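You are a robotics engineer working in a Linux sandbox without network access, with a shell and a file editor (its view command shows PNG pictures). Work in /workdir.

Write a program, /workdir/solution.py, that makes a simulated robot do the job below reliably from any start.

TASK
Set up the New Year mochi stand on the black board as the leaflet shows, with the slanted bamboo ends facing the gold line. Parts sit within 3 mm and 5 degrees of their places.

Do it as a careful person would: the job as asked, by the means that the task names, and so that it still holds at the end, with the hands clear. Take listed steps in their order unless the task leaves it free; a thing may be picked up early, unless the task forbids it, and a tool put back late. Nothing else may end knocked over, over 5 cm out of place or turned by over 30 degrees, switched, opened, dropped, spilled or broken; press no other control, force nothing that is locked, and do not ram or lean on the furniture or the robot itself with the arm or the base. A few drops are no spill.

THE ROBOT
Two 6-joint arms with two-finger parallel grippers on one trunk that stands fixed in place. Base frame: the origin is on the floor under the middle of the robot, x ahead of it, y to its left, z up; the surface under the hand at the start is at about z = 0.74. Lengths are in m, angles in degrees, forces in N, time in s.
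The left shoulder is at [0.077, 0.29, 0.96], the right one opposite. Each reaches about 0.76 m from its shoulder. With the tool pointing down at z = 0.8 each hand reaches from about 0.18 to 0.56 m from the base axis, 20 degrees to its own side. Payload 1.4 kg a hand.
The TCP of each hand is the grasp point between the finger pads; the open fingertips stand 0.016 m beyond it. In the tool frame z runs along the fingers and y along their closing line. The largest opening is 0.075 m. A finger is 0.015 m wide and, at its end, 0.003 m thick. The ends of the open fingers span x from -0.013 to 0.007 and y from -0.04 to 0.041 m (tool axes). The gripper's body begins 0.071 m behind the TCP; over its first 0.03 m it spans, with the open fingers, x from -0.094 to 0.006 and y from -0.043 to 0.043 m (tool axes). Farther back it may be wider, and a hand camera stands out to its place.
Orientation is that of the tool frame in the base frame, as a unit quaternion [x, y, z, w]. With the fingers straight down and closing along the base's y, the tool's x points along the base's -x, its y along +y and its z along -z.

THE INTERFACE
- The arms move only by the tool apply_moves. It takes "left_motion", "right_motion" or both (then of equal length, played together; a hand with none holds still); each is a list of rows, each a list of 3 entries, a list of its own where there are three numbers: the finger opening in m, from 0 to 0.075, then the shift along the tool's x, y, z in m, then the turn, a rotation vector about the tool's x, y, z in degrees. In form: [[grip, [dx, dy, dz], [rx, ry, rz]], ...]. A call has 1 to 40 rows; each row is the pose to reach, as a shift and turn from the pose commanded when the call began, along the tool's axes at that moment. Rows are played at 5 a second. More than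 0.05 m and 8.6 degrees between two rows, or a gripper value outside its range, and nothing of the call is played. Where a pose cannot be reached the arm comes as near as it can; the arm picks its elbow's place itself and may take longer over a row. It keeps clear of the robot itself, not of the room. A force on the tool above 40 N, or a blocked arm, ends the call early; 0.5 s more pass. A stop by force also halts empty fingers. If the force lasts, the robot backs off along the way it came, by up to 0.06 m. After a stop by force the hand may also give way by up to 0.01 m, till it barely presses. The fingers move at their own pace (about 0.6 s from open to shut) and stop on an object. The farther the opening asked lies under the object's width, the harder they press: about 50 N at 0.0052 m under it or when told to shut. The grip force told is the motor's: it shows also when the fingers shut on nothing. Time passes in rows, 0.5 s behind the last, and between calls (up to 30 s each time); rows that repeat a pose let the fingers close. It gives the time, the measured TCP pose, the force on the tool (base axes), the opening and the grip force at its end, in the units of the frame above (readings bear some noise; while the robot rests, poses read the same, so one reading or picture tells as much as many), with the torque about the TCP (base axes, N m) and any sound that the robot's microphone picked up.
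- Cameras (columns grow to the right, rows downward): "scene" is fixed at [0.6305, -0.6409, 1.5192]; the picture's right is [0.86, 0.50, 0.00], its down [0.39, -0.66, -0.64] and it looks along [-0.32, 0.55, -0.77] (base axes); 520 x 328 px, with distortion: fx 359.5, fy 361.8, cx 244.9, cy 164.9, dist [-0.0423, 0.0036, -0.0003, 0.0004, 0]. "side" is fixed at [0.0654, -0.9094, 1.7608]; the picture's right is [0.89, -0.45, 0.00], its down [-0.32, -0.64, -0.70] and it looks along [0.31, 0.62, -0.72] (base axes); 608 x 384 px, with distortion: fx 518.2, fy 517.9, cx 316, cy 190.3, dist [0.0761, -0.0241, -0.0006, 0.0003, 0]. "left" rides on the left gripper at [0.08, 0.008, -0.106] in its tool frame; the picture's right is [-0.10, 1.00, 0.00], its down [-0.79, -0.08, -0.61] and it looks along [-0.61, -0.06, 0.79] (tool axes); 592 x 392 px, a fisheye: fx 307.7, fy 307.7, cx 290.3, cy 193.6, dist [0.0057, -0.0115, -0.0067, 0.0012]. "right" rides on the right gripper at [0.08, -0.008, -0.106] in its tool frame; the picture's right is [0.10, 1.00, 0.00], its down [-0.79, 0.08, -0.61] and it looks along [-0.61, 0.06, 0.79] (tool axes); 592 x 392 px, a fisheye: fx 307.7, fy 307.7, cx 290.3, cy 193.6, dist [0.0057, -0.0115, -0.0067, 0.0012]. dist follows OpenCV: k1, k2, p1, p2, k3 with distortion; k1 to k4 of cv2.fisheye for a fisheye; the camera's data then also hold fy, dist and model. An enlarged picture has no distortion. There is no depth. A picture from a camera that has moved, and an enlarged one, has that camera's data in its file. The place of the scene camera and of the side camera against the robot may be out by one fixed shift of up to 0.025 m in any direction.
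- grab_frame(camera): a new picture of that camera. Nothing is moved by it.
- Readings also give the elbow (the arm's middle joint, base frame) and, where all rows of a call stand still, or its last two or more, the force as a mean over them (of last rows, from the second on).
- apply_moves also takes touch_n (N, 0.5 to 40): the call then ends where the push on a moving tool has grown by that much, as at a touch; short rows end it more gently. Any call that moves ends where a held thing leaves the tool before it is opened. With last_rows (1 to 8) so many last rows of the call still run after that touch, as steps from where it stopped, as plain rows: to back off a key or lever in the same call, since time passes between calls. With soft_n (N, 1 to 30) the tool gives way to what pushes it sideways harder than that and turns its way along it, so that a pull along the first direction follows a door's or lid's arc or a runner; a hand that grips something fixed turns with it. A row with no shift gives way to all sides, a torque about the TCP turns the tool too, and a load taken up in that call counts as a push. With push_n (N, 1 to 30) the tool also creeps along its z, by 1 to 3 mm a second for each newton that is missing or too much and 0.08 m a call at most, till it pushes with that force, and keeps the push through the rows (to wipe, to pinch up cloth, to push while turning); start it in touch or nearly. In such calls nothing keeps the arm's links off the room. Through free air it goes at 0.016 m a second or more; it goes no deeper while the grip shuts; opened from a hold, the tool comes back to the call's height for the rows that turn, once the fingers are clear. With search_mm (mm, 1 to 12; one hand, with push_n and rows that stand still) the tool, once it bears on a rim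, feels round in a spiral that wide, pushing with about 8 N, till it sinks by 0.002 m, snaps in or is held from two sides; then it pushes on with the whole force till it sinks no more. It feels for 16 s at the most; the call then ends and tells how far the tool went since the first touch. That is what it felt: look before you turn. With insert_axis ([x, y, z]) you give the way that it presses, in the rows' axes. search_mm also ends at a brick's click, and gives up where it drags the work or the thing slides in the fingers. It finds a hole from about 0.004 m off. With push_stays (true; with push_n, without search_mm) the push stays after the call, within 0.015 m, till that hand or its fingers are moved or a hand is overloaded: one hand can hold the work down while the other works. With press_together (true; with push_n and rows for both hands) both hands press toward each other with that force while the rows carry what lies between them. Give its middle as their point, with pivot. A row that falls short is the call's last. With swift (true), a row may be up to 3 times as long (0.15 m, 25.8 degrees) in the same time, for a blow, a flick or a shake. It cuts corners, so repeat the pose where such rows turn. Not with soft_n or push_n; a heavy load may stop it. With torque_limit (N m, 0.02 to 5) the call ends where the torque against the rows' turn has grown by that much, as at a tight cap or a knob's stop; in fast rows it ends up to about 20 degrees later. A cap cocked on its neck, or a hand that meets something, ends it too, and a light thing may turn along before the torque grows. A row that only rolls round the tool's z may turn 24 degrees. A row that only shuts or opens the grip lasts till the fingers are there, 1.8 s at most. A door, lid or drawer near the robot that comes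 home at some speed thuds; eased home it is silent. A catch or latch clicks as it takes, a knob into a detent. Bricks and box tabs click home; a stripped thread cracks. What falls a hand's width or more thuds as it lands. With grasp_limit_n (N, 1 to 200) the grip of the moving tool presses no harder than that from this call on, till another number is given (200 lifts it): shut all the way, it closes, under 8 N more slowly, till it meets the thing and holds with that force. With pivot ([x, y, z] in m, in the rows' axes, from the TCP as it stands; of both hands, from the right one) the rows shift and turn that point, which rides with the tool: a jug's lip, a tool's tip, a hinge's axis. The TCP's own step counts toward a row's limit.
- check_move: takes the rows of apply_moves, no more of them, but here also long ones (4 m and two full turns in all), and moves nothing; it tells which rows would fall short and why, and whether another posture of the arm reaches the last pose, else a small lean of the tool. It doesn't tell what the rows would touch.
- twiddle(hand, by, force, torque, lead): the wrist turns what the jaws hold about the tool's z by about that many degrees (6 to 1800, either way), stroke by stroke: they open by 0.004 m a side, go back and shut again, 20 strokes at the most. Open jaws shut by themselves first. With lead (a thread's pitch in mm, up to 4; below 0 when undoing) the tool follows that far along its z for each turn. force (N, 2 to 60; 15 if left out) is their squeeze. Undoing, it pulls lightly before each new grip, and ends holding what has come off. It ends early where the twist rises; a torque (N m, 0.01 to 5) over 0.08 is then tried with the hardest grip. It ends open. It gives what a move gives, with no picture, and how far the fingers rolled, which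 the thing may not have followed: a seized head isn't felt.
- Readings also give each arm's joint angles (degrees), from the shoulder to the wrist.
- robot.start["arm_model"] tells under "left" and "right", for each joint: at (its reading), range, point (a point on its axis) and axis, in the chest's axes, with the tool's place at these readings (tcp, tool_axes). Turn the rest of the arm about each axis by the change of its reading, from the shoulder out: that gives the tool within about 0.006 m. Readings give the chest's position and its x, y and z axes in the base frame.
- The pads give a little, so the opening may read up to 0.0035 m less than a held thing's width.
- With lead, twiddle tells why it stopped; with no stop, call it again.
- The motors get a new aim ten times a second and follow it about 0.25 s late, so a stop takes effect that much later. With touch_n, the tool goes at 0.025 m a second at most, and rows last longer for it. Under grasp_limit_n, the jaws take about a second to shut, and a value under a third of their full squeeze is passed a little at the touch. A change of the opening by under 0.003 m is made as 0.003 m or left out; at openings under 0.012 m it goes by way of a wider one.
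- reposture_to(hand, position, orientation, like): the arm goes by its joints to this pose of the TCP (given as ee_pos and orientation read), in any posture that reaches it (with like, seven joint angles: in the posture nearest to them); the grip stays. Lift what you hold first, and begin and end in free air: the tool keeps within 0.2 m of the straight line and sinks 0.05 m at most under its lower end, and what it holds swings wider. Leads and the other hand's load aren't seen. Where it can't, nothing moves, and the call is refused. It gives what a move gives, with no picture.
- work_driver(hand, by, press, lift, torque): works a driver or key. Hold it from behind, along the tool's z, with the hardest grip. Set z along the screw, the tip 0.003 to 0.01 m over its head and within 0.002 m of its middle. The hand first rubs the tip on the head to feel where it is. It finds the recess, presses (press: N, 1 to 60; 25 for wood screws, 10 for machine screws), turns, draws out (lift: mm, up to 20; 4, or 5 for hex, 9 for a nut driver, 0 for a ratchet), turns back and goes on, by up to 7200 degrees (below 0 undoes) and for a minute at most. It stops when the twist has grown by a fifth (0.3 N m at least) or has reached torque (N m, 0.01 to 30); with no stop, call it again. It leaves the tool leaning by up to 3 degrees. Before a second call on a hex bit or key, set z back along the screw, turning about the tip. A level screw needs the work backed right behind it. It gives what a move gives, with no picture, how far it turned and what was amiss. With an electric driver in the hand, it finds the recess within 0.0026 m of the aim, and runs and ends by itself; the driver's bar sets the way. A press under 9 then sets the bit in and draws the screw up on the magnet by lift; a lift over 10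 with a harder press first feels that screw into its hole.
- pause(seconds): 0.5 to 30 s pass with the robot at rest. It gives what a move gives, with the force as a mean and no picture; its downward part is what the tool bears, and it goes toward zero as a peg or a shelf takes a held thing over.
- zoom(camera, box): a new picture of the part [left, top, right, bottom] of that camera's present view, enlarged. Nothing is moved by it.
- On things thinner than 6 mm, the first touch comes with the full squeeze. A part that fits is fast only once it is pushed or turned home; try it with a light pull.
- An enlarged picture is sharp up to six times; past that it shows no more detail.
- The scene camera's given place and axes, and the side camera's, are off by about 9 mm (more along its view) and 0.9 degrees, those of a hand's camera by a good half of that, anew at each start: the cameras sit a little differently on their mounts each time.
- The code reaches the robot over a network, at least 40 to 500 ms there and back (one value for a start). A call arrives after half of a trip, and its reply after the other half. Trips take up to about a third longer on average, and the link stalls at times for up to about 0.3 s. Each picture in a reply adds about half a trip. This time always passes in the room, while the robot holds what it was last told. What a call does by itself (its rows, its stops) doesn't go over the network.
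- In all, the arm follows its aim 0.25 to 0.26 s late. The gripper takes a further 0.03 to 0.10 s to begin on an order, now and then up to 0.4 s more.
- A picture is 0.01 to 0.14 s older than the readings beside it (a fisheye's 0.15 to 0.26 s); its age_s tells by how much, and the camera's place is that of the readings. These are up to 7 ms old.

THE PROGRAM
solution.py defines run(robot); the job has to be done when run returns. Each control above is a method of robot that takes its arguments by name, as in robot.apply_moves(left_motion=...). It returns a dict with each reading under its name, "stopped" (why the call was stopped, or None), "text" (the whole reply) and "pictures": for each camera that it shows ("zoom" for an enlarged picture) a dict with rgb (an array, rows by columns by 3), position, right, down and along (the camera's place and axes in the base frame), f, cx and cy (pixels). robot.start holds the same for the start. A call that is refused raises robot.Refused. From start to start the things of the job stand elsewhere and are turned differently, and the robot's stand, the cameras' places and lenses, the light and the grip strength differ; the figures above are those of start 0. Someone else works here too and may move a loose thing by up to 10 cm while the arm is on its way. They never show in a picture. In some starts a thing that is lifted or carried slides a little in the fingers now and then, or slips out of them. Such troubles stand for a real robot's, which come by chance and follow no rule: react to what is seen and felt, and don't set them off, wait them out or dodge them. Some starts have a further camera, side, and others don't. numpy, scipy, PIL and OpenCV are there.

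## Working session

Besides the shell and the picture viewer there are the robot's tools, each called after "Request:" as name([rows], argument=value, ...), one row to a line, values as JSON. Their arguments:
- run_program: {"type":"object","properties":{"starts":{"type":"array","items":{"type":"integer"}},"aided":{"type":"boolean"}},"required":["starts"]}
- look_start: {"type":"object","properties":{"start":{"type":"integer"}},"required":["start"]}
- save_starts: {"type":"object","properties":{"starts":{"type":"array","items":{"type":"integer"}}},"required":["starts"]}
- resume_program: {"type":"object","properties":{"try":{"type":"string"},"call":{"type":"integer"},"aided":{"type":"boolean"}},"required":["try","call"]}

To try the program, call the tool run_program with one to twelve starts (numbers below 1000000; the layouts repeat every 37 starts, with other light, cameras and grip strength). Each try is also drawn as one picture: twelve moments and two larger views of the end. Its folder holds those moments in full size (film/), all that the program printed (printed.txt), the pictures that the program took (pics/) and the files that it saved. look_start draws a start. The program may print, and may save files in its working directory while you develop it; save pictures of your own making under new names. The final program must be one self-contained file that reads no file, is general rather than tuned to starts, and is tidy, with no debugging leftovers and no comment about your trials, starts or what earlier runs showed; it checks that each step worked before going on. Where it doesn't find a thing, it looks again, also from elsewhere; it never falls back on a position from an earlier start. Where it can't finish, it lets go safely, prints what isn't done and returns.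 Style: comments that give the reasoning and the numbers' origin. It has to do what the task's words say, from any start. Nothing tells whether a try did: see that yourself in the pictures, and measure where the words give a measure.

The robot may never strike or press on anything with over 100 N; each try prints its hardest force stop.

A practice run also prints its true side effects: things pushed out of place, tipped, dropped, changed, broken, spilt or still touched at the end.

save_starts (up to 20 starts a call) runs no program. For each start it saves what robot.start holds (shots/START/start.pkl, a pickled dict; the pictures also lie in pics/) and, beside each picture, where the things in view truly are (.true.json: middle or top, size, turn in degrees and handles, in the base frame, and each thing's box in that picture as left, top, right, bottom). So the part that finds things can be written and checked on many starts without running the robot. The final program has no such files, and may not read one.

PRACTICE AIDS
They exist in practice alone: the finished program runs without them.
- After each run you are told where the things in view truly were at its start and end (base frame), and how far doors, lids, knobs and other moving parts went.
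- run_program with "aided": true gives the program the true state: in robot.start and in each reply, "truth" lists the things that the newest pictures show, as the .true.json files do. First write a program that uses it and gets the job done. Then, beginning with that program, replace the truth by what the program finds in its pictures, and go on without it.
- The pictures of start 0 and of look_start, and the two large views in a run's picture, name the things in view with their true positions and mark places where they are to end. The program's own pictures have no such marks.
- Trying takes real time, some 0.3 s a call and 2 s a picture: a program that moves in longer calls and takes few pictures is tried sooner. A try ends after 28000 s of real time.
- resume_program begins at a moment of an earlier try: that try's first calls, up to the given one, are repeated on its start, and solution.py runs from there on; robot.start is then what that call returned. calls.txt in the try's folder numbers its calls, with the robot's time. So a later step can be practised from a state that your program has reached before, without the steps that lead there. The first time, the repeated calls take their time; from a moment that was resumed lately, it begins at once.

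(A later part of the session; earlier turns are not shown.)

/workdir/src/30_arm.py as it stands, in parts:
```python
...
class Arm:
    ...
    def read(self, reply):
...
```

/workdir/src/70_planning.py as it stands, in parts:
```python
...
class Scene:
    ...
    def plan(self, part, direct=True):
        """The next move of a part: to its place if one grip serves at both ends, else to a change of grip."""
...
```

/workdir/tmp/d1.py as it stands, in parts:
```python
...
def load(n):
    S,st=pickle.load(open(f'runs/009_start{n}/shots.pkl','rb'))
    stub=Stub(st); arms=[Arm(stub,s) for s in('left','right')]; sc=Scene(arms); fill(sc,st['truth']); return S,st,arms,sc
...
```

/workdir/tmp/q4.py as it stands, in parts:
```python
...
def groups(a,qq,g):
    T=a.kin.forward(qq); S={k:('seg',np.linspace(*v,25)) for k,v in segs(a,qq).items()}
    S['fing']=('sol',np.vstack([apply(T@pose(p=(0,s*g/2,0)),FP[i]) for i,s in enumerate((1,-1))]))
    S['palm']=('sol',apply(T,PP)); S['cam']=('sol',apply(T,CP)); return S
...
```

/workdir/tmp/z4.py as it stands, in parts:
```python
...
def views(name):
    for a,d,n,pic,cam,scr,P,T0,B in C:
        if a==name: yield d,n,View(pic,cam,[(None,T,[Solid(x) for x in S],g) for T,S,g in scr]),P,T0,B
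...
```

```bash
cd /workdir; cat src/40_vision.py src/60_calibration.py
```

```text
# ---------------------------------------------------------------- pictures, and fitting a shape's edges to them

# How the logarithm of (red, green, blue) changes from outside an edge to inside it. Ratios of
# colours don't change with the light, the exposure or the camera's colour cast.
LIGHT, DARK, RED, GREEN, WARM, COOL, PALE, ANY = range(8)
CONTRAST = np.array([[0.4, 0.4, 0.2], [-0.4, -0.4, -0.2], [1.2, -1.2, 0], [-1.5, 1.5, 0],
                     [1, 0, -1], [-1, 0, 1], [-0.4, 0, 1.1], [0, 0, 0]])
GAMMA = 1.7  # with this, blurred edges lie where they should


class View:
    """A picture with its lens, the camera's pose, and the things that may stand in the way."""

    def __init__(self, picture, camera, screens=()):
        self.rgb = np.asarray(picture["rgb"])
        self.camera, self.screens = camera, list(screens)
        self.f = np.array([picture["f"], picture.get("fy", picture["f"])])
        self.centre = np.array([picture["cx"], picture["cy"]])
        self.dist = np.r_[picture.get("dist", []), np.zeros(5)][:5]
        self.fisheye = picture.get("model") == "fisheye"
        self.blurred = {0: (self.rgb.astype(np.float32) / 255) ** GAMMA}

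    @property
    def eye(self):
        return self.camera[:3, 3]

    def distortion(self, r):
        k = self.dist
        return np.polyval([k[3], k[2], k[1], k[0], 1] if self.fisheye else [k[4], k[1], k[0], 1], np.minimum(r * r, 2))

    def project(self, P):
        C = (P - self.eye) @ self.camera[:3, :3]
        side = np.hypot(C[..., 0], C[..., 1]) + 1e-12
        r = np.arctan2(side, C[..., 2]) if self.fisheye else side / np.maximum(C[..., 2], 1e-4)
        return C[..., :2] * (r * self.distortion(r) / side)[..., None] * self.f + self.centre

    def rays(self, uv):
        xy = (uv - self.centre) / self.f
        r = seen = np.linalg.norm(xy, axis=-1, keepdims=True)
        for _ in range(6):
            r = seen / self.distortion(r)
        angle = r if self.fisheye else np.arctan(r)
        return np.concatenate([unit(xy) * np.sin(angle), np.cos(angle)], -1) @ self.camera[:3, :3].T

    def on_level(self, uv, z):
        rays = self.rays(uv)
        return self.eye + rays * (z - self.eye[2]) / np.minimum(rays[..., 2:], -1e-3)

    def shows(self, P, ignore=None):
        """Which points lie in the picture (a fisheye's is a disc of 57 degrees) with nothing known before them."""
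        uv, size = self.project(P), self.rgb.shape[1::-1]
        shown = np.all((uv > 3) & (uv < np.array(size) - 4), -1)
        shown &= unit(P - self.eye) @ self.camera[:3, 2] > np.cos(57 * DEG)
        for owner, T, solids, grow in self.screens:
            if owner is not ignore and shown.any():
                back = inv(T)
                for solid in solids:
                    shown[shown] = ~solid.hides(apply(back, self.eye), apply(back, P[shown]), grow)
        return shown

    def colours(self, uv, blur=0):
        """Linear colours at an array (rows, columns, 2) of pixels, from the picture blurred by 0, 1, 2, 4... pixels."""
        level = 0 if blur < 0.7 else 2 ** int(round(np.log2(max(blur, 1))))
        if level not in self.blurred:
            self.blurred[level] = cv2.GaussianBlur(self.blurred[0], None, level)
        return cv2.remap(self.blurred[level], uv.astype(np.float32), None, cv2.INTER_LINEAR,
                         borderMode=cv2.BORDER_REPLICATE)


def logs(colours):
    return np.log(colours + 0.012) / GAMMA  # the floor keeps the grain of black areas down


def edge_points(a, b, outward, kind, step):
    """Points one step apart along the lines from a to b; each row: place, direction, outward direction, kind."""
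    lengths = np.linalg.norm(b - a, axis=1)
    ends = np.cumsum(lengths)
    along = np.arange(step / 2, lengths.sum(), step)
    i = np.searchsorted(ends, along)
    direction = unit(b - a)[i]
    return np.c_[b[i] - direction * (ends[i] - along)[:, None], direction, outward[i], np.full(len(i), kind)]


def figure(corners, kind, step=2, hollow=False):
    """The border of a flat convex figure, in mm; the kind tells how its inside (or, if hollow, its outside) looks."""
    a = np.asarray(corners, float) * MM
    b = np.roll(a, -1, 0)
    away, along = a - a.mean(0), unit(b - a)
    outward = unit(away - along * (away * along).sum(1)[:, None])
    return edge_points(a, b, -outward if hollow else outward, kind, step * MM)


def rectangle(x, y, z):
    return [(x[0], y[0], z), (x[1], y[0], z), (x[1], y[1], z), (x[0], y[1], z)]


def ellipse(centre, u, v, sides=48):
    angles = np.arange(sides)[:, None] * 2 * np.pi / sides
    return centre + np.cos(angles) * u + np.sin(angles) * v


class Shape:
    """What a thing looks like: painted or sharp edges, bodies whose outlines show, and the solids it is made of."""

    def __init__(self, solids, marks=(), outlines=(), step=2):
        self.solids, self.outlines, self.step = solids, outlines, step * MM
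        self.marks = np.vstack([np.zeros((0, 10)), *marks])
        self.corners = np.vstack([solid.points for solid in solids])

    def edges(self, view, T):
        """The edge points that the view should show if the shape stands at T, and what share that is of all."""
        eye = apply(inv(T), view.eye)
        outlines = [edge_points(*body.outline(eye), kind, self.step) for body, kind in self.outlines]
        E = np.vstack([self.marks[:0], *outlines])
        E = E[(E[:, 2] > self.corners[:, 2].min() + 0.1 * MM) | (E[:, 8] > -0.2)]  # a foot is lost in its shadow
        if np.linalg.norm(eye) / view.f[0] > 0.3 * MM:
            E = E[(E[:, 9] != PALE) | (E[:, 8] > -0.05)]  # and so is a white underside, unless much enlarged
        E = np.vstack([self.marks, E])
        for solid in self.solids:
            E = E[~solid.hides(eye, E[:, :3], -0.15 * MM)]
        E = np.c_[apply(T, E[:, :3]), E[:, 3:6] @ T[:3, :3].T, E[:, 6:9] @ T[:3, :3].T, E[:, 9]]
        shown = view.shows(E[:, :3], self)
        return E[shown], shown.sum() / max(len(E), 1)


class Sighting:
    """The picture's profiles across a shape's expected edges, and how the edges would shift with its pose."""
    TAPS = np.arange(-16, 17)

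    def __init__(self, view, shape, T, reach, seat=np.eye(4)):
        E, self.share = shape.edges(view, T @ seat)
        P, self.kind = E[:, :3], E[:, 9].astype(int)
        self.uv = view.project(P)
        shift = np.stack([view.project(P + d) - self.uv for d in np.eye(3) * 1e-5], -1) * 1e5
        along = unit(np.einsum("nij,nj->ni", shift, E[:, 3:6]))
        across = along[:, ::-1] * [-1, 1]
        self.across = across * np.sign(np.einsum("ni,nij,nj->n", across, shift, E[:, 6:9]) + 1e-9)[:, None]
        gain = np.einsum("ni,nij->nj", self.across, shift)
        self.count = len(E)
        if self.count < 12:
            return
        # Offsets count in pixels, or in the shapes' own accuracy of 0.35 mm where a pixel is finer than that.
        grain = max(1, 0.35 * MM * np.linalg.norm(gain, axis=1).mean())
        self.J = np.c_[gain, np.cross(P - T[:3, 3], gain)] / grain
        self.step = max(0.5, 2.5 * np.sqrt(np.mean(np.sum((self.J @ reach) ** 2, 1))) / 14)
        pitch = self.step * grain
        taps = self.uv[:, None] + self.TAPS[:, None] * pitch * self.across[:, None]
        self.profile = sum(view.colours(taps + k * pitch * 2 * along[:, None], 0.7 * pitch) for k in (-1, 0, 1)) / 3
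        change = self.slope(logs(self.profile))
        wanted = np.einsum("ntc,nc->nt", change, CONTRAST[self.kind])
        other = np.linalg.norm(change, axis=2) * np.where(self.kind >= PALE, 0.6, 0.12)[:, None]
        self.strength = np.maximum(wanted, other)  # an edge of another kind counts too, but far less

    @staticmethod
    def slope(values):
        return values[:, :-4] + values[:, 1:-3] / 2 - values[:, 3:-1] / 2 - values[:, 4:]

    def vote(self, nudges):
        """How well each nudge of the pose lays the edges on changes of the right kind."""
        merit = self.strength / (self.strength + 0.25)
        taps = np.clip(np.rint(self.J @ nudges.T / self.step).astype(int) + 14, 0, 28)
        return np.take_along_axis(merit, taps, 1).mean(0)

    def nearest(self):
        """For each point: the offset of the best edge near it, in pixels, and how clear that edge is (0 to 1)."""
        s, rows = self.strength, np.arange(self.count)
        peak = np.zeros(s.shape, bool)
        peak[:, 2:-2] = (s[:, 2:-2] >= s[:, 1:-3]) & (s[:, 2:-2] > s[:, 3:-1])
        rank = peak * np.sqrt(s) * np.exp(-(self.TAPS[2:-2] / 8.0) ** 2)
        j = np.clip(rank.argmax(1), 2, 26)
        clear = np.clip(s[rows, j] * peak[rows, j] / 0.15 - 0.2, 0, 1)
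        # The logarithm draws an edge toward its dark side, so its exact place comes from the linear colours.
        change = self.slope(self.profile)
        linear = np.einsum("ntc,nc->nt", change, change[rows, j])
        for _ in range(2):
            j = np.clip(j + np.argmax([linear[rows, j + k] for k in (-1, 0, 1)], 0) - 1, 1, 27)
        a, b, c = (linear[rows, j + k] for k in (-1, 0, 1))
        return (j - 14 + np.clip((a - c) / np.minimum(2 * (a - 2 * b + c), -1e-12), -1, 1)) * self.step, clear


Fit = collections.namedtuple("Fit", "pose information quality count share")
RANDOM_NUDGES = np.random.default_rng(0).normal(size=(1500, 6)) * np.linspace(0, 1.3, 1500)[:, None] ** 0.3


def fit(views, shape, T, spread, riders=()):
    """The shape's pose, from a guess that is off by about the spread. Riders are further shapes with their poses on it.
    Votes over random nudges find the right edges; robust least squares then lays the shape on them.
    The quality is the share of the expected edge points that have a clear edge within a pixel."""
    guess, prior, reach = T, inv(spread @ spread.T), spread.copy()
    fine_rounds = 0
    while fine_rounds < 3:
        sightings = [Sighting(view, member, T, reach, seat)
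                     for view in views for member, seat in [(shape, np.eye(4)), *riders]]
        sightings = [s for s in sightings if s.count >= 12]
        if not sightings:
            return Fit(T, np.zeros((6, 6)), 0.0, 0, 0.0)
        if max(s.step for s in sightings) > 0.5:
            nudges = RANDOM_NUDGES @ reach.T
            strayed = (offset(T, guess) + nudges) @ inv(spread).T
            votes = np.average([s.vote(nudges) for s in sightings], 0, [s.count for s in sightings])
            votes -= 0.002 * np.sum(strayed ** 2, 1)
            T = nudged(T, nudges[np.argsort(votes)[-5:]].mean(0))
        else:
            J, d = np.vstack([s.J for s in sightings]), np.zeros(6)
            found, clear = np.hstack([s.nearest() for s in sightings])
            for scale in (3, 2, 1.4, 1, 1)[2 * (fine_rounds > 0):]:
                weight = clear / (1 + ((found - J @ d) / scale) ** 2) ** 2
                information = J.T @ (J * weight[:, None])
                trust = max(1, len(J) / 60) * prior  # neighbouring points err together, so only some 60 count
                d = np.linalg.solve(information + trust, J.T @ (weight * found) - trust @ offset(T, guess))
            T, fine_rounds = nudged(T, d), fine_rounds + 1
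        reach *= 0.5
    return Fit(T, information, np.mean(clear * (np.abs(found - J @ d) < 1)), len(J), max(s.share for s in sightings))


def spread(across, up, lean, yaw):
    """Uncertainty of a pose, from mm and degrees: each column is a nudge by which it is likely to be off."""
    return np.diag([across * MM, across * MM, up * MM, lean * DEG, lean * DEG, yaw * DEG])


def spread_about(T, frame, shifts, turns):
    """The same for a pose that shifts along the axes of another frame, and turns about them."""
    axes = frame[:3, :3]
    return np.block([[axes * shifts * MM, np.cross(axes.T, (T - frame)[:3, 3]).T * turns * DEG],
                     [np.zeros((3, 3)), axes * turns * DEG]])


def climb(views, shape, T, spread, riders=()):
    """Fits again from each result for as long as that helps, which carries a poor guess farther."""
    best = fit(views, shape, T, spread, riders)
    for _ in range(3):
        found = best if best.quality > 0.85 else fit(views, shape, best.pose, spread, riders)
        if found.quality < best.quality + 0.02:
            break
        best = found
    return best


BENCH = (0.22, -0.62), (0.82, 0.62)  # corners of the stretch of table where the job's things may be

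# A patch of colour that gives a thing away: weights that make its colour, as against the table's,
# exceed 1; its height over the thing's foot in mm; and the least and most area it shows, in mm squared.
Patch = collections.namedtuple("Patch", "colour height areas")
IS_RED, IS_WHITE, IS_ORANGE = CONTRAST[RED] / 0.55, CONTRAST[PALE] / 0.55, CONTRAST[WARM] / 0.33
IS_GREEN, IS_DARK = np.array([-1, 2, -1]) / 0.45, CONTRAST[DARK] / 0.25


def patches(view, patch, level):
    """The middles of such patches in the view, if they lie on that level. Dark ones are not sought on known things."""
    table = np.mgrid[0.3:0.62:0.02, -0.5:0.5:0.02, TABLE_Z:1].reshape(3, -1).T
    table = table[view.shows(table)]
    if not len(table):
        return table
    colour = logs(view.blurred[0]) - np.median(logs(view.colours(view.project(table)[None], 2))[0], 0)
    mask = (colour @ patch.colour > 1).astype(np.uint8)
    if patch.colour is IS_DARK:
        v, u = np.nonzero(mask)
        mask[v, u] = view.shows(view.on_level(np.c_[u, v], TABLE_Z - 0.01))
        mask = cv2.morphologyEx(mask, cv2.MORPH_OPEN, np.ones((3, 3)))
    size = 9 if patch.colour is IS_DARK or patch.height > 100 else 3  # joins a pedestal's faces, a fan's ribs
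    mask = cv2.morphologyEx(mask, cv2.MORPH_CLOSE, np.ones((size, size)))
    _, _, stats, middles = cv2.connectedComponentsWithStats(mask)
    P = view.on_level(middles, level)
    areas = stats[:, cv2.CC_STAT_AREA] * (np.linalg.norm(P - view.eye, axis=1) / view.f[0] / MM) ** 2
    on_bench = np.all((P[:, :2] > BENCH[0]) & (P[:, :2] < BENCH[1]), 1)
    return P[on_bench & (areas > patch.areas[0]) & (areas < patch.areas[1])]


def square_rims(view, half, level):
    """The middles of the three clearest thin pale squares of this half width on that level, in any heading.
    The picture is laid flat on the level, and a square counts as much as its faintest side."""
    cell = 2 * MM
    grid = np.mgrid[BENCH[0][0]:BENCH[1][0]:cell, BENCH[0][1]:BENCH[1][1]:cell, level:level + cell].T[0]
    light = (logs(view.colours(view.project(grid))) @ CONTRAST[LIGHT]).astype(np.float32)
    ridge = cv2.morphologyEx(light, cv2.MORPH_TOPHAT, np.ones((5, 5)))
    ridge = cv2.dilate(ridge / (ridge + 0.15), np.ones((2, 2)))
    sides, centre = [], int(1.5 * half / cell)
    for heading in np.arange(0, 360, 7.5) * DEG:
        line = np.linspace((half, -half), (half, half), 30) @ turn(2, heading)[:2, :2] / cell
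        kernel = np.zeros((2 * centre + 1,) * 2, np.float32)
        np.add.at(kernel, tuple(np.rint(line).astype(int).T + centre), 1 / 30)
        sides.append(cv2.filter2D(ridge, -1, kernel))
    score = np.reshape(sides, (4, -1, *ridge.shape)).min(0).max(0)
    peaks = (score == cv2.dilate(score, np.ones((15, 15)))) & (score > 0.2)
    P = grid[peaks][np.argsort(-score[peaks])]
    return P[view.shows(P)][:3]


# ---------------------------------------------------------------- calibration

FINGERTIPS = np.array([0, 0, 0.012])


class Calibration:
    """Finds both arms' errors and the board's place together, from pictures of the board and of the fingers."""

    def __init__(self, arms):
        self.arms = arms
        self.records = {arm: [] for arm in arms}
        self.tips = {}

    def add(self, view, found):
        # Edges are good to about 0.5 pixels; the error model itself to 0.25 mm and 0.05 degrees.
        noise = inv(found.information / 0.5 ** 2 + np.eye(6)) + np.diag([0.25 * MM] * 3 + [0.05 * DEG] * 3) ** 2
        self.records[view.arm].append((view.q, view.lag, view.camera, found.pose, np.linalg.cholesky(inv(noise)).T))

    def misfit(self, arm, errors, board):
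        """Weighted differences between what the arm saw and what it should have; errors and board are stacks."""
        parts = [(errors - ERROR_MEAN) / ERROR_SPREAD]
        seat = arm.seat(errors)
        if arm in self.tips:
            parts.append((apply(seat, self.tips[arm][None])[:, 0] - FINGERTIPS) / (0.3 * MM))
        if self.records[arm]:
            q, lag, assumed, seen, weights = map(np.array, zip(*self.records[arm]))
            joints = q + arm.slack(q, lag, errors[:, None])
            cameras = arm.stand(errors)[:, None] @ arm.kin.forward(joints) @ seat[:, None]
            miss = np.einsum("nij,knj->kni", weights, offset(assumed @ inv(cameras) @ board[:, None], seen))
            parts.append(miss.reshape(len(errors), -1))
        return np.hstack(parts)

    def solve(self, board):
        """Updates the arms' errors and returns the board's pose."""
        x = np.r_[self.arms[0].errors, self.arms[1].errors, board[:2, 3], yaw_of(board)]
        scale = np.r_[ERROR_SPREAD, ERROR_SPREAD, 0.01, 0.01, 0.05]
        for _ in range(4):
            X = x + np.vstack([np.zeros(len(x)), np.diag(scale) * 1e-3])
            boards = pose(turn(2, X[:, -1]), np.c_[X[:, -3:-1], np.full(len(X), board[2, 3])])
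            R = np.hstack([self.misfit(arm, own, boards) for arm, own in zip(self.arms, np.split(X[:, :-3], 2, 1))])
            x = x - scale * np.linalg.lstsq((R[1:] - R[0]).T * 1e3, R[0], rcond=None)[0]
        self.arms[0].errors, self.arms[1].errors = np.split(x[:-3], 2)
        return standing(x[-3], x[-2], board[2, 3], x[-1])
```

```bash
cd /workdir; sed -n 150,287p src/50_shapes.py; cat tmp/i11.py; cat tmp/g6.py; ls runs | sed 's/_start.*//' | uniq -c | tail -20
```

```text
    return points, np.outer(sides, (0, 1, 0)), 0.06 * np.linalg.norm(points - (0, 0, 0.012), axis=1)


HAND_POINTS, HAND_SIDES, HAND_ROOM = hand_points()


# ---------------------------------------------------------------- the parts and how to hold them

GAP = 7 * MM  # between each open finger and the part


def opening_for(width):
    return np.minimum(width + 2 * GAP, OPEN)


def pinch(point, heading, tilt, depth, floor=0):
    """The tool's pose for a grip at a point of a part (mm), that deep between the pads. The fingers close
    level, across the heading, and lean that far along it (degrees); their tips stay above the floor."""
    R = turn(2, heading * DEG) @ turn(1, -tilt * DEG) @ FINGERS_DOWN
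    T = pose(R, MM * (np.array(point) - R @ (-0.3 * depth, 0, 16 - depth)))
    return shifted(T, max(0, floor * MM - apply(T, TIP_CORNERS)[:, 2].min()) * UP)


def round_grips(width, height, depth, floor, headings, tilts=range(-20, 51, 10)):
    return [(pinch((0, 0, height), heading, tilt, depth, floor), width) for heading in headings for tilt in tilts]


def pedestal_wall_grips():
    """By one wall, the hand reaches farther and needs less room."""
    return [(pinch(turn(2, wall * DEG) @ (25.5, 4 * way, 44), wall + 90 * way, tilt, 5), 5)
            for wall in range(0, 360, 90) for way in (1, -1) for tilt in (15, 45, 52)]


def dish_grips():
    """The dish is too wide for the hand, so it is held by its wall; the walls at the corners lie farther out."""
    return [(pinch(turn(2, wall * DEG) @ (60.5 if wall % 90 else 50.35, 0, 20), wall + way, tilt, 5, 15), 3.5)
            for wall in range(0, 360, 45) for way in (90, -90) for tilt in range(-20, 51, 10)]


def fan_grips():
    """By the faces of the leaf, from above or from either side; by a corner of it, which leaves room for
    the other hand; or by the stem's edges, which reaches farther."""
    grips = []
    for way, tilt in itertools.product((1, -1), range(-95, 96, 5)):
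        by_middle, by_corner = (30, np.clip(tilt, -45, 45), 12), (39, 51 * np.sign(tilt), 10)
        for radius, spoke, depth in [by_middle, by_corner] if abs(tilt) >= 35 else [by_middle]:
            grips.append((pinch(FAN_HUB + turn(0, way * spoke * DEG) @ (0, 0, radius), 90 * way, tilt, depth), 3))
    return grips + [(pinch((0, 0, z), heading, tilt, 6), 10)
                    for heading in (0, 180) for z, tilt in ((72, 60), (72, 70), (80, 75))]


def flat_fan_grips():
    """By the edges of a stem that lies on the table. It is 4 mm thick, so the fingertips aim 1 mm into the table."""
    tools = [pinch((0, 0, z), 180 * (tilt < 0), tilt, 0) for z in (60, 80) for tilt in (70, 88, 110, -70, -88)]
    return [(shifted(T, (3 * MM - apply(T, TIP_CORNERS)[:, 0].max(), 0, 0)), 10) for T in tools]


class Thing:
    def __init__(self, name, shape, patch=None):
        self.name, self.shape, self.patch, self.pose = name, shape, patch, None
        self.box = np.array(list(itertools.product(*zip(shape.corners.min(0), shape.corners.max(0)))))
        points = np.vstack([solid.surface(8 * MM) for solid in shape.solids])
        self.points = points[np.unique(np.floor(points / (8 * MM)), axis=0, return_index=True)[1]]


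class Part(Thing):
    """A part of the stand. Places: its foot on the board (mm). Turns: how many headings look the same.
    Sink: how deep it goes into or over what carries it (mm). Squeeze: the grip's limit (N).
    Leans: how it can lie after a fall (degrees); the spare grips are for that."""

    def __init__(self, name, shape, patch, places, turns, sink, squeeze, grips, leans=(), spare=()):
        super().__init__(name, shape, patch)
        self.turns, self.sink, self.squeeze, self.free_shape = turns, sink * MM, squeeze, shape
        self.places = np.array([standing(*MM * np.array(place), k * 2 * np.pi / turns)
                                for place in places for k in range(turns)])
        tools, widths = map(np.array, zip(*grips, *spare))
        hands = apply(tools, HAND_POINTS + HAND_SIDES * opening_for(MM * widths)[:, None, None] / 2)
        clear = distances(hands, HAND_ROOM, [(np.eye(4), shape.solids)])[:, 1] > 0
        clear &= PALM[0].distance(apply(inv(tools), shape.corners)).min(1) > 8 * MM
        self.grips, self.widths = tools[clear], MM * widths[clear]
        # What speaks against each grip, for each arm; it grows when a move with that grip fails.
        self.doubts = np.array([[0.0] * len(grips) + [2.0] * len(spare)] * 2)[:, clear]
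        self.middle = self.box.mean(0) * UP
        self.leans, self.soft = leans, "mochi" in name
        self.done, self.lost = False, False
        self.care = 1  # the share of its usual room that the hand keeps when it takes or leaves this part
        self.tries, self.miss = 0, np.inf  # how often it was put in its place, and its last misplacement there

    def allowance(self):
        """The misplacement that is put up with, as a share of the 3 mm and 5 degrees allowed. A third is left
        for the error of measuring; after five tries that margin is given up, after eight the trying."""
        return 0.67 if self.tries < 6 else 1 if self.tries < 9 else 3

    def doubt(self, arm, grip):
        apart = offset(self.grips, grip) / ([15 * MM] * 3 + [25 * DEG] * 3)
        self.doubts[int(arm.side == "right")] += np.exp(-np.sum(apart ** 2, 1))

    def alike(self, T, other):
        """Of the poses that look like T, the one whose heading is nearest to another pose's."""
        turned = yaw_of(inv(T) @ other)
        return T @ standing(0, 0, 0, turned - (0 if self.turns > 4 else wrap(turned, 2 * np.pi / self.turns)))

    def resting(self, R):
        """The poses in which the part, turned by a stack of rotations, rests on level 0, its patch over the origin."""
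        lowest = (R[..., 2, :] @ self.shape.corners.T).min(-1)
        return pose(R, -R[..., 2] * (1, 1, 0) * self.patch.height * MM - lowest[..., None] * UP)

    def rests(self, lean):
        """The ways to rest with this lean, 30 degrees apart: rolled so that it lies lowest, and in any heading."""
        rolls = self.resting(turn(1, lean * DEG) @ turn(2, np.arange(0, 360 // self.turns, 30) * DEG))
        rolls = rolls[rolls[:, 2, 3] < rolls[:, 2, 3].min() + 1.5 * MM]
        return (pose(turn(2, np.arange(0, 360 if lean else 1, 30) * DEG))[:, None] @ rolls).reshape(-1, 4, 4)

    def tumbled(self, T):
        """All the ways to rest with the middle where it is at T."""
        rests = np.vstack([self.rests(lean) for lean in (0, *self.leans)])
        return shifted(rests, ((T - rests) @ pose(p=self.middle))[:, :3, 3])


def parts_in_order():
    """The parts in the leaflet's order. Soft food keeps a dent from 7 N on, and the grip passes a low limit a little.
    A hand that leans over 30 degrees loses sight of the pedestal's rim, so those grips are spare ones."""
    return [Part("pedestal", pedestal_shape(), Patch(IS_DARK, 30, (900, 7000)), [(0, 0, 0)], 4, 10, 25,
                 round_grips(56, 28, 14, 10, range(0, 360, 90), range(-20, 31, 10)), [90],
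                 round_grips(56, 24, 10, 0, range(0, 360, 90), (40, 50, 60, 88, 110, -70)) + pedestal_wall_grips()),
            Part("dish", dish_shape(), Patch(IS_WHITE, 13, (700, 4000)), [(0, 0, 40.5)], 4, 8, 50, dish_grips()),
            Part("large mochi", mochi_shape(29, 23), Patch(IS_WHITE, 12, (900, 3500)), [(0, 0, 52.5)], 20, 0, 2.5,
                 round_grips(57, 10, 7, 3.5, range(0, 360, 18))),
            Part("small mochi", mochi_shape(22, 19), Patch(IS_WHITE, 10, (500, 2200)), [(0, 0, 75.8)], 20, 0, 2.5,
                 round_grips(43, 8, 6, 3, range(0, 360, 18))),
            Part("orange", orange_shape(), Patch(IS_ORANGE, 11, (200, 1500)), [(0, 0, 93.6)], 1, 0, 3,
                 round_grips(30, 13, 7, 4, range(18, 378, 36)),
                 [60, 90, 113], round_grips(30, 13, 7, 4, range(0, 360, 30), (65, 88, 125, -70, -100))),
            Part("fan", fan_shape(), Patch(IS_RED, 122, (700, 5500)), [(66, 0, -16.2)], 1, 17, 50,
                 fan_grips(), [90], flat_fan_grips()),
            *(Part("posy", posy_shape(), Patch(IS_GREEN, 52, (300, 2500)), [(0, 98, -6.3), (0, -98, -6.3)], 1, 7, 25,
                   round_grips(36, 19, 8, 10, range(0, 360, 15), range(10, 61, 10)),
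                   [90], round_grips(36, 19, 8, 10, range(0, 360, 20), (88, 110, -70))) for _ in range(2))]
import pickle,sys,re,glob
import numpy as np
for d in sys.argv[1:]:
    V,st=pickle.load(open(d+'/views.pkl','rb')); B=None; last={}; out=[]
    plans={int(m.group(2)):m.group(1)[:3]+m.group(3)[0] for m in re.finditer(r'PLAN ([\w ]+) @(\d+) t\d+ (\w+)',open(d+'/log.txt').read())}
    for v in V:
        for k in sorted(plans):
            if k<v['n']: out.append('|'+plans.pop(k))
        if v['pic']['rgb'].shape[0]!=392: continue
        for t in v['truth'] or []:
            if t['name']=='lacquer board': B=np.array(t['centre'][:2])-(.006,0)
        for t in v['truth'] or []:
            k={'large round mochi':('L',.825),'small round mochi':('S',.846),'little orange':('O',.868)}.get(t['name'])
            if k and B is not None and abs(t['centre'][2]-k[1])<.0011:
                o=tuple(np.rint((np.array(t['centre'][:2])-B)*1e3).astype(int))
                if max(map(abs,o))<12 and last.get(k[0])!=o: last[k[0]]=o; out.append('%s%d,%d'%(k[0],*o))
    s=' '.join(out); s=s[s.find('|lar'):]; s=re.sub(r'( \|(fan|pos)\w)+',' |..',s); print(d[5:].replace('_start',':'),s)
import re,sys,glob
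for d in sys.argv[1:]:
    try: txt=open(d+'/calls_text.txt').read().split('--- ')[1:]; log=open(d+'/log.txt').read()
    except Exception: continue
    res=[]
    ms=list(re.finditer(r'PLAN (\w+)( mochi)? @(\d+) t\d+ (left|right)',log))
    for i,m in enumerate(ms):
        if not m.group(2): continue
        n0=int(m.group(3)); n1=int(ms[i+1].group(3)) if i+1<len(ms) else n0+60; side=m.group(4); out=[]; on=False
        for c in txt[n0:n1]:
            h=c.split('\n')[0]
            g=re.search(side+r'_motion=(\d+) rows, last \[([\d.]+)',h)
            if not g: continue
            w=float(re.search(side+r'_gripper_width: ([\d.]+)',c).group(1))*1e3; f=float(re.search(side+r'_grasp_force: ([\d.]+)',c).group(1))
            if float(g.group(2))<(0.05 if m.group(1)=='large' else 0.038): on=True
            elif on: break
            if on: out.append((w,f,'left the tool' in c))
        if out:
            o=[out[0]]+[b for a,b in zip(out,out[1:]) if abs(a[0]-b[0])>.5 or b[2]]
            res.append(m.group(1)[0].upper()+' '+','.join('%.1f/%.1f%s'%(w,f,'!'*s) for w,f,s in o))
    if res: print(d[5:].replace('_start',':'),' '.join(res))
      4 030
      6 031
      6 032
      8 033
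      6 034
      6 035
      6 036
      8 037
      8 038
      1 039
      8 040
      6 041
      8 042
      1 043
      1 044
      1 045
      1 046
      1 047
      1 048
      1 049
```

```bash
cd /workdir; awk '/PLAN small/,/PLAN fan/' runs/042_start223/log.txt | cut -c1-200 | head -120
```

```text
PLAN small mochi @91 t215 right cost 0.9 29/63  > 29/39 goal [0.0, -0.0, 76.0] 
  measure small mochi @94 t224 q0.95 n106 [1.0 1.0 3.5 | 0.3 -0.2 0.0] est-truth 3.2 1.4 z1.0 yaw 0.0 lean 0.4/0
  approach @95 t230 [0.3 -0.5 -0.7 | -0.3 -0.2 -0.2]
  measure small mochi @97 t230 q0.98 n93 [-0.4 -0.2 -0.4 | -0.2 0.0 -0.0] est-truth 2.8 1.2 z0.5 yaw 0.0 lean 0.2/0
  grip @98 t233 48.0 -> 47.1 mm 0.0 N
  grip @99 t237 36.0 -> 39.7 mm 1.2 N
  grip @100 t238 34.7 -> 39.7 mm 2.0 N
  await @100 t238 39.7 mm 2.0 N
  board True q0.96 n114 seen [-0.1 0.6 0.7 | 0.1 0.1 0.0] drift [-0.3 0.6 -0.3 | -0.2 0.6 0.1]
  measure small mochi @104 t244 q0.93 n57 [2.4 2.3 -1.2 | 0.2 -1.1 -0.0] est-truth 3.1 2.5 z0.6 yaw 0.0 lean 0.2/1
  board True q0.97 n113 seen [-0.2 0.6 0.7 | 0.1 0.1 -0.0] drift [-0.1 0.1 -0.2 | -0.2 0.7 0.1]
  measure small mochi @107 t248 q0.88 n58 [2.1 1.7 -0.9 | -0.3 -0.9 0.0] est-truth 2.6 1.7 z1.0 yaw 0.0 lean 0.8/0
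  approach @108 t253 [1.2 -0.7 1.3 | -0.2 -0.1 -0.2]
  nudge [0.0 0.3 -0.4 | 0.1 0.0 -0.0]
  SEATED [0.0 0.3 2.6 | 0.1 0.0 -0.0]
  grip @110 t257 57.0 -> 56.7 mm 0.0 N
  board True q0.97 n110 seen [-0.2 0.5 0.6 | 0.1 0.1 -0.0] drift [-0.1 0.7 0.3 | -0.2 0.7 0.1]
  measure small mochi @113 t259 q0.87 n107 [0.0 1.2 -0.0 | 2.4 -2.7 -0.0] est-truth 0.0 0.4 z0.8 yaw 0.0 lean 3.6/0
  MISPLACED small mochi 0.72
PLAN small mochi @113 t259 left cost 0.4 28/51  > 29/62 goal [0.0, -0.0, 76.0] 
  board True q0.87 n87 seen [-0.0 -0.1 0.2 | -0.0 0.0 0.0] drift [0.1 0.3 1.4 | 0.0 0.2 0.0]
  measure small mochi @117 t276 q0.89 n107 [0.6 0.3 0.1 | -3.3 0.7 -0.1] est-truth 0.8 1.3 z0.9 yaw 0.0 lean 2.2/0
  approach @118 t282 [0.1 0.5 -0.1 | 0.1 0.1 0.1]
  board True q1.00 n33 seen [-0.1 -0.0 0.3 | 0.0 -0.0 -0.0] drift [-0.2 0.4 1.1 | 0.0 0.2 0.1]
  measure small mochi @120 t282 q0.89 n91 [0.4 -1.4 0.0 | 0.9 1.6 0.0] est-truth 1.4 -0.2 z0.9 yaw 0.0 lean 0.4/0
  nudge [-0.3 1.4 -0.5 | -1.2 -1.4 0.3]
  grip @122 t287 48.0 -> 47.4 mm 0.0 N
  grip @123 t290 36.0 -> 36.3 mm 4.5 N
  grip @124 t292 31.3 -> 36.3 mm 3.9 N
  await @124 t292 36.3 mm 3.9 N
  board True q0.96 n98 seen [0.1 0.3 0.3 | 0.0 0.0 0.0] drift [-0.3 0.5 1.1 | 0.1 0.4 -0.1]
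  measure small mochi @128 t298 q0.98 n55 [1.1 -0.2 -1.5 | -1.3 -0.2 0.0] est-truth 3.4 -0.7 z1.3 yaw 0.0 lean 1.3/1
  approach @129 t303 [0.4 -0.2 -0.5 | -0.2 0.3 -0.1]
  SEATED [0.3 -0.2 3.5 | -0.2 0.3 -0.1]
  grip @130 t305 57.0 -> 57.3 mm 0.0 N
  board True q0.98 n103 seen [0.1 0.1 0.2 | 0.1 0.0 -0.0] drift [-0.7 0.6 0.7 | 0.1 0.5 -0.1]
  measure small mochi @133 t307 q0.89 n106 [-1.9 0.9 0.0 | 0.2 1.0 0.0] est-truth 1.2 0.8 z0.8 yaw 0.0 lean 1.0/0
  MISPLACED small mochi 0.58
PLAN orange @133 t307 left cost 0.9 19/18  > 19/24 goal [-0.0, -0.0, 94.0] 
  measure orange @136 t314 q0.93 n147 [1.2 0.2 -0.0 | 0.1 0.1 0.6] est-truth 0.3 -0.2 z0.2 yaw 0.1 lean 0.1/0
  approach @137 t321 [0.6 -0.7 0.4 | -0.1 -0.1 -0.1]
  measure orange @139 t321 q0.90 n138 [-0.0 -1.3 0.6 | 0.3 -0.1 -0.0] est-truth 0.3 -1.6 z0.8 yaw 0.1 lean 0.3/0
  grip @140 t327 0.0 -> 28.8 mm 2.4 N
  board True q0.99 n74 seen [-0.0 0.5 0.3 | 0.1 0.1 0.0] drift [0.1 -0.1 0.6 | -0.1 0.1 0.0]
  measure orange @144 t338 q0.92 n90 [0.7 -1.1 -3.0 | -0.7 -0.5 -0.2] est-truth 1.7 0.6 z1.8 yaw 0.1 lean 0.6/4
  approach @145 t343 [-0.2 1.1 -3.1 | 0.3 0.3 0.0]
  nudge [0.2 1.4 -2.6 | 0.5 0.4 1.9]
  nudge [0.5 0.6 -4.0 | 0.3 0.3 1.2]
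  nudge [-0.1 -0.7 1.0 | -0.2 0.0 2.2]
  nudge [0.7 -1.0 0.7 | -0.1 -0.5 0.5]
  SEATED [0.7 -1.0 3.7 | -0.1 -0.5 0.5]
  grip @150 t352 44.0 -> 44.0 mm 0.1 N
  board True q0.99 n99 seen [0.0 0.4 0.3 | 0.0 0.2 0.0] drift [-0.0 0.2 0.6 | -0.2 0.1 0.1]
  measure orange @153 t354 q0.92 n142 [-0.2 -2.0 0.8 | -0.2 0.1 1.0] est-truth 1.5 0.8 z0.4 yaw 0.0 lean 0.2/0
  MISPLACED orange 0.77
PLAN orange @153 t354 left cost 0.5 30/55  > 29/55 goal [-0.0, -0.0, 94.0] 
  board True q0.89 n110 seen [0.1 0.0 0.1 | 0.0 0.1 -0.0] drift [0.7 0.9 1.0 | 0.1 0.0 0.1]
  measure orange @156 t360 q0.89 n135 [0.4 -0.6 -0.5 | -0.1 -0.0 -0.0] est-truth 1.8 0.2 z-0.1 yaw 0.0 lean 0.3/0
  approach @157 t366 [2.0 1.3 0.2 | -0.0 -0.1 0.4]
  board True q0.86 n112 seen [0.1 -0.1 0.3 | -0.0 -0.0 -0.1] drift [0.1 1.0 0.5 | 0.3 0.3 0.1]
  measure orange @159 t366 q0.89 n128 [-0.2 0.8 0.4 | 0.1 0.1 0.2] est-truth 1.7 1.0 z0.3 yaw 0.2 lean 0.2/0
  grip @160 t372 0.0 -> 28.8 mm 3.8 N
  board True q0.84 n110 seen [0.2 -0.1 0.2 | 0.0 -0.0 -0.1] drift [0.1 0.5 0.9 | 0.1 0.3 0.1]
  measure orange @164 t377 q0.87 n85 [0.6 -0.3 -1.0 | 0.1 0.3 2.4] est-truth 1.9 0.6 z0.5 yaw 1.8 lean 1.3/1
  board True q0.86 n102 seen [0.1 -0.1 0.2 | 0.0 -0.0 -0.1] drift [-0.0 0.5 1.2 | 0.2 0.2 0.1]
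  measure orange @167 t380 q0.88 n85 [0.8 -0.5 -1.0 | 0.3 0.3 2.2] est-truth 2.6 -0.1 z0.2 yaw 2.1 lean 0.5/0
  approach @168 t386 [0.0 -0.7 -1.3 | 0.0 0.1 -0.1]
  SEATED [-0.0 -0.7 2.7 | 0.0 0.1 -0.1]
  grip @169 t387 44.0 -> 43.7 mm 0.0 N
  board True q0.85 n100 seen [0.1 -0.0 0.2 | 0.0 -0.0 -0.1] drift [-0.5 0.5 0.9 | 0.2 0.4 0.1]
  measure orange @172 t390 q0.89 n129 [-0.2 -0.9 0.4 | -0.2 0.2 -1.1] est-truth 2.4 0.1 z0.0 yaw 0.9 lean 0.3/0
  MISPLACED orange 0.38
PLAN fan @172 t390 right cost 2.8 70/35  > 45/59 goal [-144.0, 51.0, 28.0] handover
```

```bash
cd /workdir; cat > tmp/k1.py <<'E'
import re,sys,pickle,glob,numpy as np
rows=[]
for d in sys.argv[1:]:
    try: V,st=pickle.load(open(d+'/views.pkl','rb'))
    except Exception: continue
    byn={v['n']:v for v in V}
    phase=None; plan=None; board=None
    L=open(d+'/log.txt').read().split('\n')
    held=False; lastheld=None; seated=None
    for l in L:
        m=re.match(r'PLAN ([\w ]+) @\d+ t\d+ (\w+) cost \S+ (\d+)/\S+ +(held)? *> (\d+)/\S+ goal \[(\S+), (\S+), (\S+)\]',l)
        if m: plan=m.groups(); held=bool(plan[3]); continue
        if l.startswith('INSPECT'): plan=None
        if l.startswith('  board'): board=re.search(r'(\w+) q(\S+) n(\d+)',l).groups()
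        if l.startswith('  grip'):
            g=re.search(r'(\S+) -> (\S+) mm (\S+) N',l); held=float(g.group(3))>1 or float(g.group(1))<float(g.group(2))-1.5
        if 'SEATED' in l: seated=[float(x) for x in re.findall(r'-?\d+\.\d',l)]; continue
        m=re.match(r'  measure (large mochi|small mochi|orange) @(\d+) t\d+ q(\S+) n(\d+) \[(.*?)\] est-truth (\S+) (\S+) z(\S+) yaw (\S+) lean (\S+)/(\S+)',l)
        if m and plan and abs(float(plan[5]))<5 and abs(float(plan[6]))<5:
            v=byn.get(int(m.group(2)))
            if v is None: continue
            k={'large mochi':5,'small mochi':6,'orange':7}[m.group(1)]
            T=v['poses'][k]; B=v['poses'][0]
            if np.linalg.norm((T-B)[:2,3])>.02: continue
            s=T[:3,3]+(0,0,.01)-v['camera'][:3,3]; dist=np.linalg.norm(s); s/=dist
            e=np.array([float(m.group(i)) for i in (6,7,8)])
            ph='post' if seated else 'held' if v['hold'] is not None else 'pre'
            rows.append(dict(d=d,n=int(m.group(2)),part=m.group(1),ph=ph,s=s,dist=dist,e=e,q=float(m.group(3)),cnt=int(m.group(4)),side=v['side'],tilt=int(plan[4]),board=board,seated=seated,chg=[float(x) for x in m.group(5).replace('|','').split()],lean=float(m.group(10)),tl=m.group(11)))
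            seated=None
        elif m: seated=None
pickle.dump(rows,open('tmp/k1.pkl','wb'))
for part in 'large mochi','small mochi','orange':
    for ph in 'held','post','pre':
        R=[r for r in rows if r['part']==part and r['ph']==ph and np.abs(r['e']).max()<8]
        if not R: continue
        E=np.array([r['e'] for r in R]); S=np.array([r['s'] for r in R]); h=S[:,:2]/np.linalg.norm(S[:,:2],axis=1)[:,None]
        al=(E[:,:2]*h).sum(1); ac=E[:,1]*h[:,0]-E[:,0]*h[:,1]
        print('%-12s %-5s n%3d  x %5.2f±%.2f y %5.2f±%.2f z %5.2f±%.2f | along %5.2f±%.2f across %5.2f±%.2f | sight %s ±%s dist %.3f'%(part,ph,len(R),*np.c_[E.mean(0),E.std(0)].ravel(),al.mean(),al.std(),ac.mean(),ac.std(),S.mean(0).round(2),S.std(0).round(2),np.mean([r['dist'] for r in R])))
E
python3 tmp/k1.py runs/03[3-8]_* runs/04[0-2]_*
```

```text
large mochi  held  n 88  x  1.19±1.67 y  0.33±0.62 z  0.89±0.99 | along  1.17±1.72 across  0.33±0.46 | sight [ 0.8   0.11 -0.5 ] ±[0.19 0.2  0.14] dist 0.141
large mochi  post  n112  x  0.29±1.16 y  0.28±0.58 z  0.51±0.99 | along  0.29±1.20 across  0.27±0.50 | sight [ 0.76  0.1  -0.59] ±[0.16 0.17 0.13] dist 0.161
large mochi  pre   n 54  x  0.44±0.68 y  0.45±0.56 z  0.34±0.38 | along  0.51±0.80 across  0.24±0.47 | sight [ 0.64  0.16 -0.61] ±[0.27 0.32 0.11] dist 0.159
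small mochi  held  n100  x  1.22±1.10 y  0.78±1.14 z  0.58±0.91 | along  1.57±1.36 across  0.06±0.53 | sight [ 0.64  0.4  -0.49] ±[0.1  0.43 0.08] dist 0.143
small mochi  post  n 77  x  0.08±1.42 y -0.35±1.03 z  0.45±1.18 | along  0.07±1.69 across  0.25±0.54 | sight [ 0.56  0.31 -0.64] ±[0.1  0.41 0.07] dist 0.172
small mochi  pre   n 66  x  0.47±1.86 y -0.56±1.40 z  0.17±1.35 | along  0.53±2.30 across  0.30±0.53 | sight [ 0.58  0.06 -0.56] ±[0.23 0.54 0.11] dist 0.159
orange       held  n 86  x  0.70±0.75 y  0.43±0.81 z -0.31±0.82 | along  0.87±0.87 across  0.26±0.57 | sight [ 0.53  0.14 -0.52] ±[0.35 0.51 0.2 ] dist 0.142
orange       post  n 59  x  0.57±0.64 y  0.46±0.59 z -0.59±0.35 | along  0.60±0.70 across  0.27±0.60 | sight [ 0.47  0.13 -0.68] ±[0.32 0.42 0.15] dist 0.176
orange       pre   n 32  x  0.47±0.64 y  0.38±0.45 z -0.45±0.32 | along  0.39±0.44 across  0.54±0.59 | sight [ 0.67 -0.11 -0.55] ±[0.17 0.44 0.11] dist 0.159
```

```bash
cd /workdir; python3 tmp/i11.py runs/037_* runs/038_* runs/040_* runs/041_* runs/042_* | cut -c1-260; python3 - <<'E'
import pickle,numpy as np
R=pickle.load(open('tmp/k1.pkl','rb'))
for part in 'large mochi','small mochi':
  for ph in 'held','post':
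    Q=[r for r in R if r['part']==part and r['ph']==ph and r['d'][5:8]>='037']
    al=[ (r['e'][:2]@r['s'][:2])/np.linalg.norm(r['s'][:2]) for r in Q]
    print(part,ph,np.sort(np.round(al,1)).tolist())
E
```

```text
037:148 |larr |larr L1,-1 |smar S1,-1 |orar S0,-1 O0,-1 |..
037:149 |larr L-1,1 |smar S-1,0 |oral O-1,-1 |..
037:150 |larr |larr |larl
037:151 |larr L1,1 |smar L1,2 S1,1 |orar O2,1 |oral O1,0 |oral L1,1 O0,-1 |.. L1,2
037:152 |larr L-1,0 |smar S-1,-2 |orar O0,0 |orar S-2,0 O0,-2 |..
037:153 |larr L1,0 |smar S2,0 |orar O-2,0 |orar O1,-1 |..
037:156 |larr L1,0 |smar S0,0 |orar O1,0 |..
037:157 |larr L1,0 |smar S1,0 |orar O0,-1 |..
038:155 |larr L-3,-1 |larr L1,1 |smar S-2,-2 |smar S0,0 |orar O-1,1 |..
038:158 |larr L-1,-1 |smar S0,-2 |orar O-1,0 |orar O0,-2 |.. O-1,-2 |..
038:159 |larr L1,-1 |smar S0,1 |orar O0,1 |..
038:160 |larr L1,2 |larl L1,0 |smal |smar S1,0 |smal S-1,0 |oral O0,-2 |oral O0,0 |..
038:161 |larr L-1,0 |smar S0,-2 |smar S1,1 |smar S-4,2 |smar S-1,-1 |orar O-1,-1 |..
038:163 |larr L1,-1 |smar S1,-1 |orar O-1,-1 |..
038:164 |larr L0,0 |smar S0,0 |orar O0,-1 |..
038:166 |larr L0,2 |larl L-4,0 |larl L-1,1 |smal S-1,-2 |smal L1,1 S-4,4 |smal L2,4 S-5,8 |smal S-5,3 |smal L3,3 S-4,2 |smal L1,-2 S-6,0 |smal L0,-3 S-4,1 |oral O2,-1 |oral O0,0 |..
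040:154 |larr L3,0 |larl L1,0 |smar S1,-2 |smal S1,-1 |orar O0,1 |oral S0,-2 L1,-1 S0,-3 O1,-1 |..
040:160 |larr L1,1 |smal S1,-1 |oral O1,-1 |..
040:162 r
040:165 |larr L1,0 |smar L1,1 S1,0 |orar
040:166 |larr L-1,-1 |smal S-1,-1 |oral O0,1 |orar S-1,0 O-1,1 |..
040:167 |larl L2,1 |larl |smal S0,0 |oral O-1,-1 |..
040:187 |larr L0,-1 |larr L1,-2 |larr L-2,0 |larr L0,-2 |larr L0,0 |smar S-1,0 |orar O-1,0 |..
040:189 |larr L1,0 |smar S0,0 |orar |orar O0,1 |..
041:162 |larr L0,0 |smar S1,0 |orar O1,-1 |..
041:165 |larr L1,1 |smar S1,1 |orar |orar O-1,1 |oral O0,0 |..
041:222 |larr L0,-1 |smar S-1,-1 |smar S0,-1 |smar S-1,1 |orar O0,2 |orar O0,1 |..
041:225 |larr L1,0 |smar S0,-1 |smar L0,0 L1,-1 S2,-1 |orar |oral O1,1 |..
041:228 |larr |larr L1,1 |smar S0,0 |orar O0,0 |..
041:231 |larr L0,1 |smar S-2,1 |orar |orar O0,0 |oral O-2,0 |.. O-1,0
042:223 |larr L1,-1 |smar S0,0 |smal S-2,-1 |oral S-2,-2 O-2,-3 |oral O-3,-1 |..
042:224 |larr L1,-1 |smar S2,1 |orar O0,0 |..
042:226 |larr L-1,-1 |larr |larr |larr |larr |larr L0,-2 |larr L-2,1 |larr L0,-1 |smar S-2,-1 |smar S0,0 |orar O0,0 |..
042:227 |larr L1,0 |smar S2,0 |smar S-3,1 |smar S1,0 |smar |smar S0,2 |orar O0,1 |.. S1,2 |.. S0,2
042:229 |larr L0,0 |smar S-2,-2 |smar S-2,0 |orar O-3,0 |..
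042:230 |larr |larr L0,1 |smar S-1,-1 |smar S2,3 |smar S0,4 |smar S2,2 |orar O0,0 |..
042:232 |larr |larr L1,3 |larr L2,-2 |larr L0,0 |smar S-2,1 |smar L-1,0 S0,0 |orar O0,-1 |..
042:233 |larr L1,1 |smar S1,-2 |smal L0,1 S-2,1 |orar L1,1 S-2,0 O1,-1 |oral S-1,1 O0,2 |oral O-1,0 |..
large mochi held [-1.8, -1.8, -1.8, -1.7, -1.5, -1.3, -1.3, -1.3, -1.2, -1.2, -1.1, -1.1, -1.0, -0.9, -0.7, -0.7, -0.6, -0.4, -0.4, -0.3, -0.3, -0.2, -0.1, -0.0, -0.0, 0.1, 0.2, 0.3, 0.4, 0.5, 0.6, 0.6, 0.7, 0.7, 0.7, 0.8, 0.9, 1.0, 1.2, 1.2, 1.3, 1.5, 1.7, 1.9, 1.9, 2.0, 2.1, 2.2, 2.4, 2.4, 2.4, 2.4, 2.5, 2.5, 2.7, 2.7, 2.7, 2.8, 2.9, 2.9, 2.9, 3.0, 3.1, 3.1, 3.2, 3.3, 3.4, 3.7, 3.9, 4.4]
large mochi post [-1.5, -1.4, -1.4, -1.2, -1.2, -1.2, -1.1, -1.1, -1.0, -1.0, -1.0, -1.0, -1.0, -0.9, -0.9, -0.9, -0.9, -0.9, -0.9, -0.8, -0.7, -0.7, -0.7, -0.6, -0.6, -0.6, -0.6, -0.6, -0.6, -0.6, -0.5, -0.4, -0.4, -0.4, -0.4, -0.4, -0.3, -0.3, -0.3, -0.3, -0.2, -0.2, -0.2, -0.2, -0.1, -0.1, 0.0, 0.0, 0.0, 0.0, 0.0, -0.0, -0.0, 0.1, 0.1, 0.1, 0.2, 0.2, 0.2, 0.3, 0.3, 0.3, 0.3, 0.4, 0.5, 0.7, 0.8, 0.9, 1.3, 1.3, 1.3, 1.4, 1.7, 1.8, 2.0, 2.0, 2.1, 2.2, 2.2, 2.3, 2.4, 2.4, 2.5, 2.6, 2.8, 3.4, 3.7, 274.6]
small mochi held [-1.0, -0.9, -0.8, -0.7, -0.7, -0.6, -0.6, -0.5, -0.5, -0.3, -0.2, -0.2, -0.2, -0.1, -0.1, -0.1, 0.0, 0.1, 0.2, 0.3, 0.3, 0.4, 0.4, 0.4, 0.4, 0.7, 0.7, 0.7, 0.8, 0.9, 1.0, 1.0, 1.0, 1.0, 1.1, 1.1, 1.2, 1.3, 1.3, 1.6, 1.6, 1.6, 1.7, 1.8, 1.9, 2.0, 2.0, 2.2, 2.2, 2.3, 2.4, 2.4, 2.5, 2.5, 2.6, 2.7, 2.8, 2.8, 2.8, 2.9, 2.9, 2.9, 3.0, 3.1, 3.1, 3.1, 3.1, 3.1, 3.2, 3.2, 3.2, 3.2, 3.3, 3.4, 3.4, 3.4, 3.5, 3.8, 3.8, 3.9, 4.0]
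small mochi post [-2.7, -1.6, -1.6, -1.5, -1.5, -1.4, -1.3, -1.2, -1.2, -1.2, -1.1, -1.1, -1.1, -1.1, -0.9, -0.9, -0.8, -0.8, -0.8, -0.7, -0.6, -0.6, -0.6, -0.6, -0.5, -0.5, -0.5, -0.4, -0.4, -0.3, -0.3, -0.3, -0.2, -0.2, -0.2, -0.1, -0.1, -0.1, -0.1, -0.0, -0.0, -0.0, 0.0, 0.1, 0.2, 0.2, 0.3, 0.3, 0.3, 0.4, 0.5, 0.5, 0.6, 0.8, 1.7, 2.4, 3.2, 4.8, 4.9, 4.9, 4.9, 5.2, 6.1]
```

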